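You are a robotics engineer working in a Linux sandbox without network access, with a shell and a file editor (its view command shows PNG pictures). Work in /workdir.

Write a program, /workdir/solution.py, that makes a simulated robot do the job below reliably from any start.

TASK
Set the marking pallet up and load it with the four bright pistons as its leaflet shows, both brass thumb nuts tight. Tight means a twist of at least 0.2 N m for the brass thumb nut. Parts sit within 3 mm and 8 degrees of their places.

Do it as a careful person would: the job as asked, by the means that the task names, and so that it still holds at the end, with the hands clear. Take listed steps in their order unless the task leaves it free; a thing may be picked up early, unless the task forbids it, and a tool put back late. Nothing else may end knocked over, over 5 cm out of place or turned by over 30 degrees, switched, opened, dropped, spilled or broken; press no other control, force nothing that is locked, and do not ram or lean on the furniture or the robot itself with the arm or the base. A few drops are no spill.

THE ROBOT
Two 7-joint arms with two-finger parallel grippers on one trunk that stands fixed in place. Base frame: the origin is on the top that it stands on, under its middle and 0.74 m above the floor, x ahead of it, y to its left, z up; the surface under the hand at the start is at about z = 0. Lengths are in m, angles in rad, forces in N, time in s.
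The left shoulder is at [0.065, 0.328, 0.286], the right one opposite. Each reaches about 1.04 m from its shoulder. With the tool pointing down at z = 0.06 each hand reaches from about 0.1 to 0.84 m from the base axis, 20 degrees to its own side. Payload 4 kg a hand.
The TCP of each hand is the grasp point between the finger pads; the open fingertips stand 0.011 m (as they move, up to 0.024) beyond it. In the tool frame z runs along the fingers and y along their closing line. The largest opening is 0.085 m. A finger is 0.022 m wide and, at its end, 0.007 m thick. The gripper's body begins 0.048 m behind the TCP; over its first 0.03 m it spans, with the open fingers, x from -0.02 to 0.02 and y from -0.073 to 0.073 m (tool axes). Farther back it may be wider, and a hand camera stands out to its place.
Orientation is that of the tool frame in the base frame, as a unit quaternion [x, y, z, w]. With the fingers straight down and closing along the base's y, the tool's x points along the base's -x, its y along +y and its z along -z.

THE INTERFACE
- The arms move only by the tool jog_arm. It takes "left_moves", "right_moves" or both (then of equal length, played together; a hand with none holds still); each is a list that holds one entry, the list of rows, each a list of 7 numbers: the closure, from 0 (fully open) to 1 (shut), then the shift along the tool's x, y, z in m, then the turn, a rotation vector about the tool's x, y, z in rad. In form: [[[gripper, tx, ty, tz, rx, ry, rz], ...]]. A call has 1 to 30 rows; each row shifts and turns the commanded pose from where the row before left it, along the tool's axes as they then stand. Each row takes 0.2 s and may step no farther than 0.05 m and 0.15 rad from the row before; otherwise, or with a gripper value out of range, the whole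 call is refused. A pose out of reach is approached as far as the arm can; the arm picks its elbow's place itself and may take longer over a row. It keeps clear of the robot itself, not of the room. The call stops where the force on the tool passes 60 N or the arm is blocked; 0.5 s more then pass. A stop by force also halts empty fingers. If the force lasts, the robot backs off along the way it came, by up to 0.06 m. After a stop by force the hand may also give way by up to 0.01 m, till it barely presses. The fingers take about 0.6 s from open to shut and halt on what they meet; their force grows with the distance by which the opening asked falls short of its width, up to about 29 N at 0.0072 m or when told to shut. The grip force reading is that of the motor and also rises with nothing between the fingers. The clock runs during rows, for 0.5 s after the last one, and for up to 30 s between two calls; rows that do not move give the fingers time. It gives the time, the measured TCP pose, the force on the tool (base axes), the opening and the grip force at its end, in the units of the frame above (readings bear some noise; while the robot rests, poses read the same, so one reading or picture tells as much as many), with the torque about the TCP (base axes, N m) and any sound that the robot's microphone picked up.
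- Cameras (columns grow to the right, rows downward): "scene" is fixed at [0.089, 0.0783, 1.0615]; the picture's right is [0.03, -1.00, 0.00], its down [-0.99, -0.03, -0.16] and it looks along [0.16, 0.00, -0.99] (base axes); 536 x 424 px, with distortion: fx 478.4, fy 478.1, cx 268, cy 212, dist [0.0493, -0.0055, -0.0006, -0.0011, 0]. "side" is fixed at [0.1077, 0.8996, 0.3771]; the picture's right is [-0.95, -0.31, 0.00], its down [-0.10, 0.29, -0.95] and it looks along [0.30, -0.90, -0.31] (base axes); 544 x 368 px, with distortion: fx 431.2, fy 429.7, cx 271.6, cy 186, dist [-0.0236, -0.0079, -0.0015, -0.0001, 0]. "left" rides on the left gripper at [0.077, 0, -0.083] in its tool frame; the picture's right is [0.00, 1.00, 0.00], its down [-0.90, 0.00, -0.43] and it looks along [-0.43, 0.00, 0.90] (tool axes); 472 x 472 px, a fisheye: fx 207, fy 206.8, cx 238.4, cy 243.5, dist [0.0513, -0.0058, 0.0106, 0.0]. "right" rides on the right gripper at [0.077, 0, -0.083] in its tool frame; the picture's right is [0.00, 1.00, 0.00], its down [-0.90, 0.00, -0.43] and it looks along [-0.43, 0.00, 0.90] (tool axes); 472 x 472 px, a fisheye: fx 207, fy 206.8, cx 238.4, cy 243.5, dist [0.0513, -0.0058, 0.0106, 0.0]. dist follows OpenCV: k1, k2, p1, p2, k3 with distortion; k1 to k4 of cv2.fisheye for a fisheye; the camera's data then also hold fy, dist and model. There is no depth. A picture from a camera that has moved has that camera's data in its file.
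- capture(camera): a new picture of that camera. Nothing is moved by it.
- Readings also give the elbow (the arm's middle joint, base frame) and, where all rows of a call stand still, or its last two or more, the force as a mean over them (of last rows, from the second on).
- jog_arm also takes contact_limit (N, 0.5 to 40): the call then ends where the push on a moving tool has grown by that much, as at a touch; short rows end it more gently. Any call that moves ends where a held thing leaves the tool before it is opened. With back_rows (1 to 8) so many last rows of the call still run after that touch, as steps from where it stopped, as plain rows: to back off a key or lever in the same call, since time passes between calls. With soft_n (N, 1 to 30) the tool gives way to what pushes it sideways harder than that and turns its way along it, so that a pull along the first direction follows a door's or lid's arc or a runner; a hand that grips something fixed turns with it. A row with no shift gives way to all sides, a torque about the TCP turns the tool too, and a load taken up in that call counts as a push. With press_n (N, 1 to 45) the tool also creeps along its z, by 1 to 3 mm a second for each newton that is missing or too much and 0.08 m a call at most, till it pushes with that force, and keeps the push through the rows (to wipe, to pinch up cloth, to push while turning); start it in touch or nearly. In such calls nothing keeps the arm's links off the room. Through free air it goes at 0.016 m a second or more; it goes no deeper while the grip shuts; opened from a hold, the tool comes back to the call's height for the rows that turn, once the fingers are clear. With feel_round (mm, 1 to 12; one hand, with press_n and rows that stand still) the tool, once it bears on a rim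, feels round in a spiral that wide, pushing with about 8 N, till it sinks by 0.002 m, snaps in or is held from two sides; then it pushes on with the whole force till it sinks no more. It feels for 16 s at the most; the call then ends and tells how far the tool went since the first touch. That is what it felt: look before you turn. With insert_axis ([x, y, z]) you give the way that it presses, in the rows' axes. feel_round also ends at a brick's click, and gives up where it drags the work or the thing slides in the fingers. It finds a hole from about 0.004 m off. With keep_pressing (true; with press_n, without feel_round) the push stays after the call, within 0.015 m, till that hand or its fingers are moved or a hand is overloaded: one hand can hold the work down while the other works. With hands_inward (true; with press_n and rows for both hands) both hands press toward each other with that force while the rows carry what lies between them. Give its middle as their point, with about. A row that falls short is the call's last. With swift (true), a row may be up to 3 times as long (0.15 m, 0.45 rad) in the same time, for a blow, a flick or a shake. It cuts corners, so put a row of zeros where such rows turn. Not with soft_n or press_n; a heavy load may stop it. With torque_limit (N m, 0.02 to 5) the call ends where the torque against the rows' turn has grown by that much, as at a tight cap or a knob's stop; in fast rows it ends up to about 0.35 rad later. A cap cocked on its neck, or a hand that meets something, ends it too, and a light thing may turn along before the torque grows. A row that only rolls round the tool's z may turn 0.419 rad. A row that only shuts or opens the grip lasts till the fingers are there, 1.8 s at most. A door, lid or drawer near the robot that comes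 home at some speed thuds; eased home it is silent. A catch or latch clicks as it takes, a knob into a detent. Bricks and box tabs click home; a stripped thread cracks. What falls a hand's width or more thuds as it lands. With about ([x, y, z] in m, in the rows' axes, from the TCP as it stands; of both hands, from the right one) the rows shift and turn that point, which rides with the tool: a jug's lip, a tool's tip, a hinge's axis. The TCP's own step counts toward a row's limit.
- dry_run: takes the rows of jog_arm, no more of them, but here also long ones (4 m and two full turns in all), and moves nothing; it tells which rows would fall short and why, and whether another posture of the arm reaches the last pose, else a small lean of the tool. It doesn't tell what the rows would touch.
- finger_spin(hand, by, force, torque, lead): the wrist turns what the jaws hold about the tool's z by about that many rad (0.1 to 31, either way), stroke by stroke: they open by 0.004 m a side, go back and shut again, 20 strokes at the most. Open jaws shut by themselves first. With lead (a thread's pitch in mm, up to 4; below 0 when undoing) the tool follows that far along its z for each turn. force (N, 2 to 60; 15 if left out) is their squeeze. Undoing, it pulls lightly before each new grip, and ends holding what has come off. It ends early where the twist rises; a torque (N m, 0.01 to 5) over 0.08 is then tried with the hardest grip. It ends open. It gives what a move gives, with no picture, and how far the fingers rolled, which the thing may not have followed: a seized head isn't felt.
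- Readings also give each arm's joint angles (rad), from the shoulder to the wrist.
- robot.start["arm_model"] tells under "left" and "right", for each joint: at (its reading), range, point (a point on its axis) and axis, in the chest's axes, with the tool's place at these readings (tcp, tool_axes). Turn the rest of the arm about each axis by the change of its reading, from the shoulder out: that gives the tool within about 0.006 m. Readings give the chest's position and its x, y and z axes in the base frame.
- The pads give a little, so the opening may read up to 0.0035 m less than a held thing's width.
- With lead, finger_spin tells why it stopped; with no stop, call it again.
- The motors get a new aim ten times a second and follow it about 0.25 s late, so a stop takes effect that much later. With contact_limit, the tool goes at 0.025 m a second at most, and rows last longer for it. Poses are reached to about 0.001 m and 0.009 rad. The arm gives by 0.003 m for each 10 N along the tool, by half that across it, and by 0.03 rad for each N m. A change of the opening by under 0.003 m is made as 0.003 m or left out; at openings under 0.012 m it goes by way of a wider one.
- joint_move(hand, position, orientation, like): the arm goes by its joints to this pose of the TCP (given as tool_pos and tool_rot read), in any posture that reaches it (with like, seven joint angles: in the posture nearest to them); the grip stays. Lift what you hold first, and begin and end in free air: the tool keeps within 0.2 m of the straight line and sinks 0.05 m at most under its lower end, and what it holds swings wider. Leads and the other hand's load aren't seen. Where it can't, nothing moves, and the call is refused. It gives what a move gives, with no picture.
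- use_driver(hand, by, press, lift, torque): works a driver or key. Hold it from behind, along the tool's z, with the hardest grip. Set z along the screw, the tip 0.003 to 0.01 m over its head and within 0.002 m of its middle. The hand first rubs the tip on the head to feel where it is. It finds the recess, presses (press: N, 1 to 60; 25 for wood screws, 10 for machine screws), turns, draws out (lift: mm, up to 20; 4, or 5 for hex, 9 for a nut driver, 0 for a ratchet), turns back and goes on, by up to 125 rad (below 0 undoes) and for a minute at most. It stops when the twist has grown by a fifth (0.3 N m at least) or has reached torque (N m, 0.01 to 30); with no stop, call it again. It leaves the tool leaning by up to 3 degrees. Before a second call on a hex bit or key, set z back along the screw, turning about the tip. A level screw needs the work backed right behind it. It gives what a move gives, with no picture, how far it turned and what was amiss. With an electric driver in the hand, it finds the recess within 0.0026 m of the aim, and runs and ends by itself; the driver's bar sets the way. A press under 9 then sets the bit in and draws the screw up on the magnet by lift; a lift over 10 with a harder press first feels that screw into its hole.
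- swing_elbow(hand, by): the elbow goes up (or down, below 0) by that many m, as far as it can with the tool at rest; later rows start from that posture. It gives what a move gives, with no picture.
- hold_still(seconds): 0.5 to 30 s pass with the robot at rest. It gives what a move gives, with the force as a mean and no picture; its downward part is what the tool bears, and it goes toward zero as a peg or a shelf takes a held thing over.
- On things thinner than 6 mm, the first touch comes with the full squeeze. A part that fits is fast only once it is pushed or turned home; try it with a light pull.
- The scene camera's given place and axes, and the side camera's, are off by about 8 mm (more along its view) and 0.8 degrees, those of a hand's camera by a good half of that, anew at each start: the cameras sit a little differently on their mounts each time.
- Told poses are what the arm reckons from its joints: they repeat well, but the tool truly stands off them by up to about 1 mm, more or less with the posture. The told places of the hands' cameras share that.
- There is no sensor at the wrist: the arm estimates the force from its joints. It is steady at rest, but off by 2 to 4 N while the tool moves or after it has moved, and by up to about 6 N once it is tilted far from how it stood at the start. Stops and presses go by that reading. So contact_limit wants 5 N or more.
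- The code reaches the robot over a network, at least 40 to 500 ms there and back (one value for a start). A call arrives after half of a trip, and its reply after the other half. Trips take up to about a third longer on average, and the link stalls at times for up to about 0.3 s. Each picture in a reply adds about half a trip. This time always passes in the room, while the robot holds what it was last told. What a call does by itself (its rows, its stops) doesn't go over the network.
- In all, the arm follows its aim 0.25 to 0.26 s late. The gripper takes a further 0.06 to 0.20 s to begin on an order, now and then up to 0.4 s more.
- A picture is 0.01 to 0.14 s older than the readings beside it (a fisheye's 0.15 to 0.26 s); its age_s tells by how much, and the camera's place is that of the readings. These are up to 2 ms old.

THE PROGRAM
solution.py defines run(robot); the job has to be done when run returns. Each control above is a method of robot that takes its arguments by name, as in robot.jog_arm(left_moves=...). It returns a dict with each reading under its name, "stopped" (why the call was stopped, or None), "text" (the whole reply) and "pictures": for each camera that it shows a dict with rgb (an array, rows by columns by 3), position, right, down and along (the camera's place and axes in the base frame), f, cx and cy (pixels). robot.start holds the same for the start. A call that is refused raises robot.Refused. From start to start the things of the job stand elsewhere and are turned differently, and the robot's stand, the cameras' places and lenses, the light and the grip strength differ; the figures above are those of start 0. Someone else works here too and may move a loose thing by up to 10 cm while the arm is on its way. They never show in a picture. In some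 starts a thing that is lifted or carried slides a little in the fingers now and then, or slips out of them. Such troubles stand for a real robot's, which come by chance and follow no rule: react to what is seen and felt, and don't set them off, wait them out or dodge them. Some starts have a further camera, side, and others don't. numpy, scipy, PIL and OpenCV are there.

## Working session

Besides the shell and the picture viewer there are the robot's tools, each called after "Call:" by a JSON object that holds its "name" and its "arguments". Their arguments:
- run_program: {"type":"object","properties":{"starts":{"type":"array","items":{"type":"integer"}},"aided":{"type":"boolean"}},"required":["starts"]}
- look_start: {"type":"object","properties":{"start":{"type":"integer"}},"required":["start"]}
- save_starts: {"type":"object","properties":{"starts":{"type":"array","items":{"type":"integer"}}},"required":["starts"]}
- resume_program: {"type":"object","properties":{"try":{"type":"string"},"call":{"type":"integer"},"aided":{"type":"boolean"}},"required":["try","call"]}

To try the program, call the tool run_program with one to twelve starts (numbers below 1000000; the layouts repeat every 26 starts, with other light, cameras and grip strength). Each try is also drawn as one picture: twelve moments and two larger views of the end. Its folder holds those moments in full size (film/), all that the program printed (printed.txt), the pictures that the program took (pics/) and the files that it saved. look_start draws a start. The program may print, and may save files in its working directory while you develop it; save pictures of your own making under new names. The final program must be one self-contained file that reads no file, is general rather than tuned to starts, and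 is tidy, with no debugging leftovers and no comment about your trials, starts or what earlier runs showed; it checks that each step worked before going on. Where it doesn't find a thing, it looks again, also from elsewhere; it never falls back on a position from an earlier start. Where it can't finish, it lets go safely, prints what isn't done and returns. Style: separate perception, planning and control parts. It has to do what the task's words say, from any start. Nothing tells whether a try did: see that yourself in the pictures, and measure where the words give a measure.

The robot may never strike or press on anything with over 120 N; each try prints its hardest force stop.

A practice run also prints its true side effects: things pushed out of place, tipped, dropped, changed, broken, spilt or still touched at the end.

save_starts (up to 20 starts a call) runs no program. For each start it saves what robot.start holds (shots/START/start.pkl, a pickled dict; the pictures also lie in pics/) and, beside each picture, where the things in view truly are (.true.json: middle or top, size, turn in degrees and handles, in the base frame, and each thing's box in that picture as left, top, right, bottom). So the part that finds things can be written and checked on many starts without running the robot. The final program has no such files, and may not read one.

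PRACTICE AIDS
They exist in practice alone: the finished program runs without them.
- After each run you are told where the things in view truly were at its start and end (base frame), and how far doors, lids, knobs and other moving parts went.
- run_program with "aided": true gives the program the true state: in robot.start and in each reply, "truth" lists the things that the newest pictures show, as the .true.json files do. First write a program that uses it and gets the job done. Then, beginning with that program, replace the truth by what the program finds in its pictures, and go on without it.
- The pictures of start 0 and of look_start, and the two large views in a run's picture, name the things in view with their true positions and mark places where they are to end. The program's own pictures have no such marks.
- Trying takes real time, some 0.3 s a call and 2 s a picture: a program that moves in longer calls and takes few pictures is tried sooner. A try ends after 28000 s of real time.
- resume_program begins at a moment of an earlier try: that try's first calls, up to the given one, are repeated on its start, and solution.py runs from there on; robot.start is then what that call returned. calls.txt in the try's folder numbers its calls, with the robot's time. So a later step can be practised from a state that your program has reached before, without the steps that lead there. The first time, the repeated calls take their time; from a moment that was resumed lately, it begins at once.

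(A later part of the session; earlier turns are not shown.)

```bash
cd /workdir && ls && wc -l src/*.py
```

```text
build.py
dev
pics
runs
shots
solution.py
src
start0
tmp
tools_truth.py
    16 src/00_head.py
   101 src/10_geometry.py
   149 src/15_solid.py
    95 src/20_chain.py
    47 src/25_hand.py
   137 src/30_parts.py
   131 src/40_camera.py
   133 src/45_fit.py
    14 src/47_calibrate.py
   117 src/50_layout.py
   125 src/55_detect.py
    54 src/56_ground.py
   227 src/58_scene.py
   127 src/60_space.py
   216 src/65_planner.py
   126 src/70_arm.py
   300 src/80_job.py
  2115 total
```

```bash
cd /workdir && cat src/00_head.py src/10_geometry.py src/15_solid.py src/20_chain.py src/25_hand.py src/30_parts.py
```

```text
"""Sets the marking pallet up and loads it as its leaflet shows.

The leaflet's order: spigots, index pins, pistons, key, spacer sleeves, mask plate, thumb nuts.
The file has four layers: models of the robot and the parts, perception, planning and control.
"""

import functools
import itertools
import math
from dataclasses import dataclass, field

import cv2
import numpy as np
from scipy import ndimage
from scipy.sparse.csgraph import dijkstra
from scipy.spatial.transform import Rotation
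# ======================================================================================
# Geometry
# ======================================================================================

MM = 0.001
X, Y, Z = np.eye(3)
TOOL_DOWN = np.diag([-1.0, 1.0, -1.0])


def unit(v):
    v = np.asarray(v, float)
    return v / np.maximum(np.linalg.norm(v, axis=-1, keepdims=True), 1e-12)


def norm(v):
    return np.linalg.norm(v, axis=-1)


def wrap(angle, period=2 * np.pi):
    return (angle + period / 2) % period - period / 2


def turn(axis, angle):
    """Rotation matrices about one unit axis by any array of angles."""
    k = np.array([[0, -axis[2], axis[1]], [axis[2], 0, -axis[0]], [-axis[1], axis[0], 0.0]])
    angle = np.asarray(angle, float)[..., None, None]
    return np.eye(3) + np.sin(angle) * k + (1 - np.cos(angle)) * (k @ k)


def rotation(rotvec):
    return Rotation.from_rotvec(rotvec).as_matrix()


def rotvec(matrix):
    return Rotation.from_matrix(matrix).as_rotvec()


def pose(position=(0, 0, 0), matrix=None):
    """Homogeneous transforms; arrays of positions or matrices give arrays of them."""
    position = np.asarray(position, float)
    matrix = np.eye(3) if matrix is None else np.asarray(matrix, float)
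    out = np.zeros(np.broadcast_shapes(position.shape[:-1], matrix.shape[:-2]) + (4, 4))
    out[..., :3, :3], out[..., :3, 3], out[..., 3, 3] = matrix, position, 1
    return out


def flat_pose(x, y, z, yaw=0.0):
    return pose((x, y, z), turn(Z, yaw))


def inverse(frame):
    back = np.swapaxes(frame[..., :3, :3], -1, -2)
    return pose(-np.einsum("...ij,...j->...i", back, frame[..., :3, 3]), back)


def apply(frame, points):
    """Points (n, 3) carried by one transform or by each of an array of them."""
    points = np.asarray(points, float)
    if frame.ndim == 2:
        return points @ frame[:3, :3].T + frame[:3, 3]
    return points @ np.swapaxes(frame[..., :3, :3], -1, -2) + frame[..., None, :3, 3]


def shifted(frame, offset):
    out = frame.copy()
    out[..., :3, 3] += offset
    return out


def turned(frame, matrix, about):
    """A pose after a rotation, given in base axes, about a point."""
    about = np.asarray(about, float)
    return pose(about - matrix @ about, matrix) @ frame


def between(a, b, share):
    """Poses on the straight way from a to b."""
    share = np.asarray(share, float)[..., None]
    spin = rotation(share * rotvec(a[:3, :3].T @ b[:3, :3]))
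    return pose(a[:3, 3] + share * (b[:3, 3] - a[:3, 3]), a[:3, :3] @ spin)


def gap(a, b):
    """Distance and angle between two poses."""
    return norm(a[:3, 3] - b[:3, 3]), norm(rotvec(a[:3, :3].T @ b[:3, :3]))


def yaw_of(frame):
    return math.atan2(frame[1, 0] - frame[0, 1], frame[0, 0] + frame[1, 1])


def tilt_of(frame):
    return np.arccos(np.clip(frame[..., 2, 2], -1, 1))


def swing(a, b):
    """The shortest rotation that takes direction a to direction b."""
    axis = np.cross(a, b)
    if norm(axis) < 1e-9:
        axis = np.cross(a, X if abs(a[0]) < 0.9 else Y) * 1e-9
    return turn(unit(axis), math.atan2(norm(axis), float(np.dot(a, b))))
@dataclass
class Solid:
    """A body made of blocks and rods, each with its own axes; a rod lies along its own z."""

    centre: np.ndarray = field(default_factory=lambda: np.zeros((0, 3)))
    axes: np.ndarray = field(default_factory=lambda: np.zeros((0, 3, 3)))
    half: np.ndarray = field(default_factory=lambda: np.zeros((0, 3)))
    round: np.ndarray = field(default_factory=lambda: np.zeros(0, bool))

    def __len__(self):
        return len(self.half)

    def __add__(self, other):
        return Solid(*(np.concatenate(p) for p in zip(vars(self).values(), vars(other).values())))

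    def __getitem__(self, which):
        return Solid(*(values[which] for values in vars(self).values()))

    def moved(self, frame):
        return Solid(apply(frame, self.centre), frame[:3, :3] @ self.axes, self.half, self.round)

    def grown(self, margin):
        return Solid(self.centre, self.axes, self.half + margin, self.round)

    def around(self, points, margin):
        """The pieces that may come within a margin of any of the points."""
        points = points.reshape(-1, 3)
        extent = np.einsum("nij,nj->ni", np.abs(self.axes), self.half) + margin
        return self[((self.centre + extent > points.min(axis=0))
                     & (self.centre - extent < points.max(axis=0))).all(axis=1)]

    def _local(self, points):
        """The three coordinates of the points in each piece's own axes."""
        return [points @ self.axes[:, :, i].T - np.sum(self.centre * self.axes[:, :, i], axis=1)
                for i in range(3)]

    def distances(self, points):
        """Signed distance of each point from each piece."""
        x, y, z = (np.abs(c) for c in self._local(points))
        x = np.where(self.round, np.sqrt(x * x + y * y), x) - self.half[:, 0]
        y = np.where(self.round, -1.0, y - self.half[:, 1])
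        z = z - self.half[:, 2]
        outside = np.sqrt(np.maximum(x, 0) ** 2 + np.maximum(y, 0) ** 2 + np.maximum(z, 0) ** 2)
        return outside + np.minimum(np.maximum(np.maximum(x, y), z), 0)

    def distance(self, points):
        return self.distances(points).min(axis=-1, initial=1.0)

    def entry(self, eye, points):
        """Where the ray from the eye through each point first enters: 1 is at the point."""
        start = self._local(np.asarray(eye, float))
        way = [np.where(np.abs(c - s) < 1e-12, 1e-12, c - s)
               for c, s in zip(self._local(points), start)]
        first, last = 0.0, np.inf
        for s, w, half in zip(start, way, self.half.T):
            a, b = (-half - s) / w, (half - s) / w
            first, last = np.maximum(first, np.minimum(a, b)), np.minimum(last, np.maximum(a, b))
        square = way[0] ** 2 + way[1] ** 2
        middle = -(start[0] * way[0] + start[1] * way[1]) / square
        spread = middle ** 2 - (start[0] ** 2 + start[1] ** 2 - self.half[:, 0] ** 2) / square
        root = np.where(self.round, np.where(spread < 0, -1, np.sqrt(np.abs(spread))), np.inf)
        first, last = np.maximum(first, middle - root), np.minimum(last, middle + root)
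        return np.where(first < last, first, np.inf).min(axis=-1, initial=np.inf)

    def hull(self):
        """Points round both ends of each piece."""
        angle = np.arange(16) * np.pi / 8
        ring = np.stack([np.cos(angle), np.sin(angle)], axis=-1)
        ring = np.where(self.round[:, None, None], ring, ring / np.abs(ring).max(axis=1)[:, None])
        ends = [np.concatenate([ring, np.full((len(self), 16, 1), end)], axis=-1) for end in (-1, 1)]
        local = np.concatenate(ends, axis=1) * self.half[:, None]
        return local @ np.swapaxes(self.axes, 1, 2) + self.centre[:, None]

    def balls(self, grain):
        """Balls (x, y, z, radius) that fill the pieces; none is smaller than the grain."""
        out = [np.zeros((0, 4))]
        for centre, axes, half, is_round in zip(*vars(self).values()):
            radius = max(half.min(), grain)
            reach = np.maximum(half - np.minimum(radius, np.maximum(half.min(), 0.6 * grain)), 0)
            steps = [np.linspace(-r, r, 1 + math.ceil(1.4 * r / radius)) for r in reach]
            points = np.stack(np.meshgrid(*steps), axis=-1).reshape(-1, 3)
            if is_round:
                points[:, :2] *= np.minimum(1, reach[0] / (norm(points[:, :2]) + 1e-9))[:, None]
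            out.append(np.column_stack([points @ axes.T + centre, np.full(len(points), radius)]))
        return np.concatenate(out)

    def creases(self, spacing):
        """Points along all sharp edges, and the edges' directions there."""
        points, tangents = [np.zeros((0, 3))], [np.zeros((0, 3))]
        for centre, axes, half, is_round in zip(*vars(self).values()):
            if is_round:
                edges = [circle(half[0], end * half[2] * Z, Z, spacing) for end in (-1, 1)]
            else:
                edges = [line(np.roll([-1, a, b], i) * half, np.roll([1, a, b], i) * half, spacing)
                         for i in range(3) for a in (-1, 1) for b in (-1, 1)]
            points += [p @ axes.T + centre for p, _ in edges]
            tangents += [t @ axes.T for _, t in edges]
        return np.concatenate(points), np.concatenate(tangents)

    def flanks(self, eye, spacing):
        """Points and directions along the lines where the eye's rays graze the rods."""
        edges = [(np.zeros((0, 3)), np.zeros((0, 3)))]
        for centre, axes, half, _ in zip(*vars(self[self.round]).values()):
            x, y, _ = (eye - centre) @ axes
            if math.hypot(x, y) > 1.05 * half[0]:
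                for side in (-1, 1):
                    angle = math.atan2(y, x) + side * math.acos(half[0] / math.hypot(x, y))
                    foot = centre + half[0] * axes @ [math.cos(angle), math.sin(angle), 0]
                    edges.append(line(foot - half[2] * axes[:, 2], foot + half[2] * axes[:, 2], spacing))
        return tuple(np.concatenate(values) for values in zip(*edges))


def circle(radius, centre, normal, spacing):
    angle = np.linspace(0, 2 * np.pi, max(12, int(2 * np.pi * radius / spacing)), endpoint=False)
    outward = turn(Z, angle)[:, :, 0] @ swing(Z, normal).T
    return centre + radius * outward, np.cross(normal, outward)


def line(a, b, spacing):
    count = max(1, int(norm(b - a) / spacing))
    share = (np.arange(count)[:, None] + 0.5) / count
    return a + share * (b - a), np.tile(unit(b - a), (count, 1))


def piece(centre, half, is_round=False, axes=None):
    axes = np.eye(3) if axes is None else axes
    return Solid(np.array([centre], float), axes[None], np.array([half], float), np.array([is_round]))


def block(x, y, z):
    """A block from its extents along the three axes, in mm."""
    low, high = np.array([x, y, z], float).T * MM
    return piece((low + high) / 2, (high - low) / 2)


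def rod(diameter, z, x=0.0, y=0.0):
    """An upright rod from its diameter and its extent in height, in mm."""
    return piece(np.array([x, y, sum(z) / 2]) * MM,
                 np.array([diameter, diameter, z[1] - z[0]]) * MM / 2, True)


def bar(a, b, radius):
    """A rod from one point to another, in m."""
    a, b = np.asarray(a, float), np.asarray(b, float)
    return piece((a + b) / 2, (radius, radius, norm(b - a) / 2), True, swing(Z, unit(b - a)))


def joined(solids):
    return sum(solids, Solid())
# ======================================================================================
# Model of the robot
# ======================================================================================


class Chain:
    """Kinematics of one seven-joint arm, for whole arrays of postures at once."""

    def __init__(self, model, chest):
        points = np.array(model["point"] + [model["tcp"]], float)
        axes = unit(model["axis"])
        tool = np.array(model["tool_axes"], float).T
        for i in range(6, -1, -1):
            back = turn(axes[i], -model["at"][i])
            points[i + 1:] = (points[i + 1:] - points[i]) @ back.T + points[i]
            axes[i + 1:] = axes[i + 1:] @ back.T
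            tool = back @ tool
        points += chest
        self.points, self.axes = points[:7], np.round(axes)
        self.home = pose(points[7], np.round(tool))
        self.low, self.high = np.array(model["range"], float).T
        self.sense = self.axes.sum(axis=1)
        self.shoulder = np.array([*points[0, :2], points[1, 2]])
        self.upper, self.fore, self.hand = np.diff(points[[1, 3, 5, 7], 2])

    def links(self, q):
        frame, out = np.eye(4), []
        for i in range(7):
            spin = turn(self.axes[i], q[..., i])
            frame = frame @ pose(self.points[i] - spin @ self.points[i], spin)
            out.append(frame)
        return out

    def tool(self, q):
        return self.links(q)[-1] @ self.home

    def joints(self, q):
        """Shoulder, elbow and wrist centres and the tool's pose."""
        links = self.links(q)
        places = [apply(links[i], [[*self.shoulder[:2], self.points[i, 2]]])[..., 0, :]
                  for i in (1, 3, 5)]
        return (*places, links[-1] @ self.home)

    def refine(self, q, goal, rounds=5):
        """The least change of posture that brings the tool to its goal, and what is left over."""
        for i in range(rounds + 1):
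            links = self.links(q)
            tool = links[-1] @ self.home
            spin = 0.5 * np.cross(tool[..., :3, :3], goal[..., :3, :3], axis=-2).sum(axis=-1)
            miss = np.concatenate([goal[..., :3, 3] - tool[..., :3, 3], 0.3 * spin], axis=-1)
            if i == rounds:
                return q, norm(miss)
            columns = []
            for link, axis, point in zip(links, self.axes, self.points):
                axis = link[..., :3, :3] @ axis
                lever = tool[..., :3, 3] - link[..., :3, :3] @ point - link[..., :3, 3]
                columns.append(np.concatenate([np.cross(axis, lever), 0.3 * axis], axis=-1))
            jacobian = np.stack(columns, axis=-1)
            back = np.swapaxes(jacobian, -1, -2)
            step = back @ np.linalg.solve(jacobian @ back + 2e-5 * np.eye(6), miss[..., None])
            q = q + np.clip(step[..., 0], -0.3, 0.3)

    def solve(self, goal, swivel):
        """Postures with the elbow swivelled out of the upright plane, and whether they exist."""
        reach = goal[..., :3, 3] - self.hand * goal[..., :3, 2] - self.shoulder
        span, along = norm(reach), unit(reach)
        aside = unit(np.cross(Z, along))
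        up = np.cross(along, aside)
        cosine = (self.upper ** 2 + span ** 2 - self.fore ** 2) / (2 * self.upper * span)
        lift = np.arccos(np.clip(cosine, -1, 0.9999))[..., None]
        swivel = np.asarray(swivel, float)[..., None]
        upper = along * np.cos(lift) + np.sin(lift) * (up * np.cos(swivel) + aside * np.sin(swivel))
        fore = unit(reach - self.upper * upper)
        lean = np.where(np.sum(upper * along * [1, 1, 0], axis=-1) < 0, -1.0, 1.0)
        a1, a2 = self._polar(upper, lean)
        frame = turn(Z, a1) @ turn(Y, a2)
        a3, a4 = self._polar(np.einsum("...ji,...j->...i", frame, fore), 1.0)
        frame = frame @ turn(Z, a3) @ turn(Y, a4)
        rest = np.swapaxes(frame, -1, -2) @ goal[..., :3, :3] @ self.home[:3, :3].T
        a5, a6 = self._polar(rest[..., 2], np.where(rest[..., 0, 2] < 0, -1.0, 1.0))
        rest = np.swapaxes(turn(Z, a5) @ turn(Y, a6), -1, -2) @ rest
        a7 = np.arctan2(rest[..., 1, 0], rest[..., 0, 0])
        q = np.stack([a1, a2, a3, a4, a5, a6, a7], axis=-1) * self.sense
        q, miss = self.refine(q, goal, 2)
        q = wrap(q)
        return q, (miss < 1.5 * MM) & (cosine < 1)

    @staticmethod
    def _polar(direction, sign):
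        x, y, z = np.moveaxis(direction, -1, 0)
        return np.arctan2(sign * y, sign * x), sign * np.arccos(np.clip(z, -1, 1))

    def slack(self, q):
        """How far each joint is from its nearer limit."""
        return np.minimum(q - self.low, self.high - q)
FULL_OPENING = 0.0853
PAD_WIDTH, PAD_LENGTH = 0.022, 0.0375
HAND_CAMERA = np.array([0.077, 0.0, -0.083])


def fingertip(opening):
    """How far the fingertips stand beyond the TCP; they move on an arc as they shut."""
    return math.sqrt(0.0575 ** 2 - (0.037 - (FULL_OPENING - opening) / 2) ** 2) - 0.033


def hand_solid(opening):
    """The fingers, their links and the palm, in the tool's axes."""
    inner, tip = opening / 2 / MM, fingertip(opening) / MM
    shut = 0.8 * (1 - opening / FULL_OPENING)
    crank = (30.6 + 31.7 * math.cos(shut - 0.12), -83.5 + 31.7 * math.sin(shut - 0.12))
    heel, knuckle = (inner + 7.5, tip - 44.5), (inner + 25.5, tip - 51)
    links = [((13.2, -77.5), heel, 19.5), (heel, knuckle, 14), ((inner + 9, tip - 32), knuckle, 8),
             (knuckle, crank, 14), ((30.6, -83.5), crank, 14)]
    finger = (block((-11, 11), (inner, inner + 7), (tip - 37.5, tip))
              + block((-8.5, 8.5), (inner + 7, inner + 14), (tip - 45, tip - 5)))
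    for a, b, half_width in links:
        a, b = np.array([0, *a]) * MM, np.array([0, *b]) * MM
        finger += piece((a + b) / 2, (half_width * MM, 6 * MM, norm(b - a) / 2 + 5 * MM),
                        axes=turn(X, math.atan2(a[1] - b[1], b[2] - a[2])))
    palm = (block((-20, 20), (-24, 24), (-80, -57)) + block((-30, 30), (-40, 40), (-100, -72))
            + rod(78, (-150, -84)))
    return finger + finger.moved(flat_pose(0, 0, 0, np.pi)) + palm


def camera_mounts():
    """The hand's camera on its bracket and the wrist's own sensor head, in the tool's axes."""
    return (block((64, 96), (-15, 15), (-102, -72)) + block((30, 80), (-8, 8), (-125, -100))
            + block((30, 85), (-50, 50), (-175, -140)))


def stand_solid(chains):
    """What never moves of the robot: the camera boom and the columns of the arms."""
    boom = (rod(104, (0, 60)) + block((-140, 62), (-32, 32), (55, 115))
            + bar((-0.11, 0, 0.1), (-0.3, 0, 0.72), 0.035) + bar((-0.3, 0, 0.72), (0.0, 0, 0.92), 0.05))
    return boom + joined(bar(c.shoulder * [1, 1, 0], c.shoulder + 0.05 * Z, 0.049) for c in chains)


def arm_solid(chain, q):
    """The links of one arm, from the shoulder to the back of the hand."""
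    shoulder, elbow, wrist, tool = chain.joints(q)
    links = [(shoulder, elbow, 0.058), (elbow, wrist, 0.052), (wrist, apply(tool, -0.19 * Z), 0.046)]
    return joined(bar(a - unit(b - a) * r, b + unit(b - a) * r, r) for a, b, r in links)
# ======================================================================================
# Models of the parts (sizes in mm; a part's origin is the middle of the face it seats on)
# ======================================================================================


class Mark:
    """A circle on a face; the named colour layer is higher inside it (sign 1) or outside (-1)."""

    def __init__(self, diameter, centre, layer="shade", sign=1, normal=Z, spacing=2.0):
        self.layer, self.sign, self.normal = layer, sign, np.asarray(normal, float)
        self.points, self.tangents = circle(
            diameter * MM / 2, np.array(centre) * MM, self.normal, spacing * MM)


class Model:
    """A thing as the cameras see it: (colour, solid) pairs, the most striking first, and marks."""

    def __init__(self, paints, marks=(), spacing=1.5):
        self.paints, self.marks, self.spacing = paints, list(marks), spacing * MM
        self.colour, self.blob = paints[0]
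        self.solid = joined(solid for _, solid in paints)
        self.creases = self.solid.creases(self.spacing)
        self.hull = self.solid.hull().reshape(-1, 3)
        self.middle = self.blob.centre[0]
        self.radius = norm(self.hull - self.middle).max()
        self.blob_radius = norm(self.blob.hull() - self.middle).max()


@dataclass(eq=False)
class Kind:
    """A kind of part: how it looks and lies, where it is gripped and where it belongs."""

    name: str
    model: Model
    symmetry: int    # how many turns about its z look alike; 0 for any
    width: float     # between the fingers, which close along its y unless it is round there
    face: tuple      # where the fingers hold it: half length (0 if round), lowest and highest z
    goals: list      # its places, in the pallet's axes
    entry: float     # how far above its place it meets what takes it
    leans: tuple = ()
    falls: tuple = (90, 180)
    push: float = 8.0

    @property
    def is_round(self):
        return self.face[0] == 0

    def twin(self, frame, near, any_turn=False):
        """A pose turned about its own axis, as far as that makes no difference, to be near another."""
        yaw = yaw_of(inverse(frame) @ near)
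        if self.symmetry and not any_turn:
            yaw -= wrap(yaw, 2 * np.pi / self.symmetry)
        return frame @ flat_pose(0, 0, 0, yaw)

    def mismatch(self, a, b, any_turn=False):
        """Distance and angle between two poses of this kind, but for its symmetry."""
        middle = pose(self.model.middle)
        return gap(self.twin(a, b, any_turn) @ middle, b @ middle)


PALLET_TOP, KIT_TOP = 0.018, 0.020
SEATS = {"blue": [(-40, -40), (40, 40)], "red": [(40, -40), (-40, 40)]}
PIN_HOLES = [(x, y) for y in (-82, 82) for x in (-40, 40)]
STUDS = [(-88, 0), (88, 0)]
SOCKET = (86, -84)
STUD_HEIGHT, TAB_HEIGHT, CROWN_HEIGHT, SLEEVE_HEIGHT, MASK_HEIGHT = 72, 6, 52, 53, 3
TAB_HOLE = (0, -42, TAB_HEIGHT - 0.2)
THREAD_PITCH, NUT_TORQUE = 1.25, 0.32


def places(points, height):
    """Upright poses on the pallet, each with its -y toward the pallet's nearer long side."""
    return [flat_pose(x * MM, y * MM, height * MM, np.pi if y > 0 else 0.0) for x, y in points]


def pallet_model():
    marks = [Mark(6.4, (x, y, 0)) for x, y in PIN_HOLES]
    for colour, hole in (("blue", 14.4), ("red", 11.4)):
        for x, y in SEATS[colour]:
            marks += [Mark(37.6, (x, y, 0.4), colour, spacing=3), Mark(hole, (x, y, 0), spacing=3),
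                      Mark(24.1, (x, y, 0.4), colour, -1, spacing=3)]
    x, y = SOCKET
    return Model([("grey", block((-106, 106), (-100.2, 100.2), (-15.3, 0))),
                  ("shade", block((x - 15.3, x + 15.3), (y - 6.35, y + 6.35), (0, 11.7))),
                  (None, joined(rod(7.8, (0, STUD_HEIGHT - 1.3), x, y) for x, y in STUDS))], marks, 4)


def spigot(colour, disc, height, step, blade, width, stub):
    body = (rod(disc, (0, height - 0.2)) + rod(step, (height - 0.2, height + 4.8))
            + block((-blade / 2, blade / 2), (-width / 2, width / 2), (height + 4.8, height + 17.9))
            + block((-8.75, 8.75), (-50.8, -15), (0, TAB_HEIGHT - 0.2)))
    model = Model([(colour, body), (None, rod(stub, (-10, 0)))], [Mark(6.4, TAB_HOLE, None)])
    return Kind(colour + " spigot", model, 1, (width + 0.3) * MM, (10, height + 6.8, height + 17),
                places(SEATS[colour], 0), 0.010, leans=(13, 24, 35), falls=(60, 100, 160, 180))


def piston(name, colour, diameter, height):
    scale = diameter / 52
    marks = [Mark(28 * scale, (0, 0, height), None)]
    marks += [Mark(14 * scale, (0, side * 24 * scale, 19.5 * scale), normal=side * Y) for side in (-1, 1)]
    model = Model([("grey", rod(diameter - 1.1, (height - 0.1, height))),
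                   (None, rod(diameter, (0, height - 0.6)))], marks)
    return Kind(name + " piston", model, 2, diameter * MM, (0, height - 17, height - 1),
                places(SEATS[colour], CROWN_HEIGHT - height), 0.018)


def mask_plate():
    holes = [(44, SEATS["blue"]), (36, SEATS["red"]), (9, STUDS)]
    marks = [Mark(size, (x, y, MASK_HEIGHT), "slate", -1, spacing=3) for size, spots in holes for x, y in spots]
    model = Model([("yellow", block((-20, 20), (-5.8, 5.8), (MASK_HEIGHT, 25))),
                   ("slate", block((-102, 102), (-72, 72), (0, MASK_HEIGHT)))], marks, 3)
    return Kind("mask plate", model, 2, 0.012, (18, 7, 24), places([(0, 0)], SLEEVE_HEIGHT),
                (STUD_HEIGHT - SLEEVE_HEIGHT) * MM, leans=(8, 18), falls=())


PALLET = pallet_model()
KIT = Model([("paper", block((-98, 98), (-145, 145), (-20, 0)))], spacing=8)
LEAFLET_SLOPE = pose(matrix=turn(Y, math.radians(32)))
LEAFLET = Model([("paper", block((0, 3), (-210, 210), (0, 312)).moved(LEAFLET_SLOPE))], spacing=10)
LEAFLET_STAND = block((0, 160), (-213, 213), (0, 312)).moved(LEAFLET_SLOPE)

BLUE_SPIGOT = spigot("blue", 52.9, 6, 44.3, 30, 14.5, 14)
RED_SPIGOT = spigot("red", 44.7, 13, 37.4, 24.7, 12.1, 11)
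PIN = Kind("index pin", Model([("yellow", rod(13.7, (0.2, 15.8))),
                               (None, rod(5.6, (-15, 0.2)) + rod(3, (-16, -15)))], spacing=1.0),
           0, 0.014, (0, 4, 15.5), places(PIN_HOLES, TAB_HEIGHT), 0.016, falls=(70, 90, 180))
WIDE_PISTON = piston("wide", "blue", 52, 46)
NARROW_PISTON = piston("narrow", "red", 44, 39)
KEY = Kind("key", Model([("green", block((-11.7, 11.7), (-3.2, 3.2), (0, 38.5)))]),
           2, 0.0064, (10, 22, 37), places([SOCKET], 0), 0.012)
SLEEVE = Kind("spacer sleeve", Model([("dark", rod(17.6, (0, SLEEVE_HEIGHT)))], [Mark(9.2, (0, 0, SLEEVE_HEIGHT))]),
              0, 0.0174, (0, 33, 52), places(STUDS, 0), STUD_HEIGHT * MM, falls=(90,))
MASK = mask_plate()
NUT = Kind("thumb nut", Model([("yellow", rod(26.6, (6, 16))), (None, rod(14, (0, 6)))], [Mark(8.2, (0, 0, 16))]),
           0, 0.0266, (0, 6.5, 15.5), places(STUDS, SLEEVE_HEIGHT + MASK_HEIGHT),
           (STUD_HEIGHT - SLEEVE_HEIGHT - MASK_HEIGHT) * MM, falls=(45, 90, 180))
STEPS = (BLUE_SPIGOT, RED_SPIGOT, PIN, WIDE_PISTON, NARROW_PISTON, KEY, SLEEVE, MASK, NUT)
```

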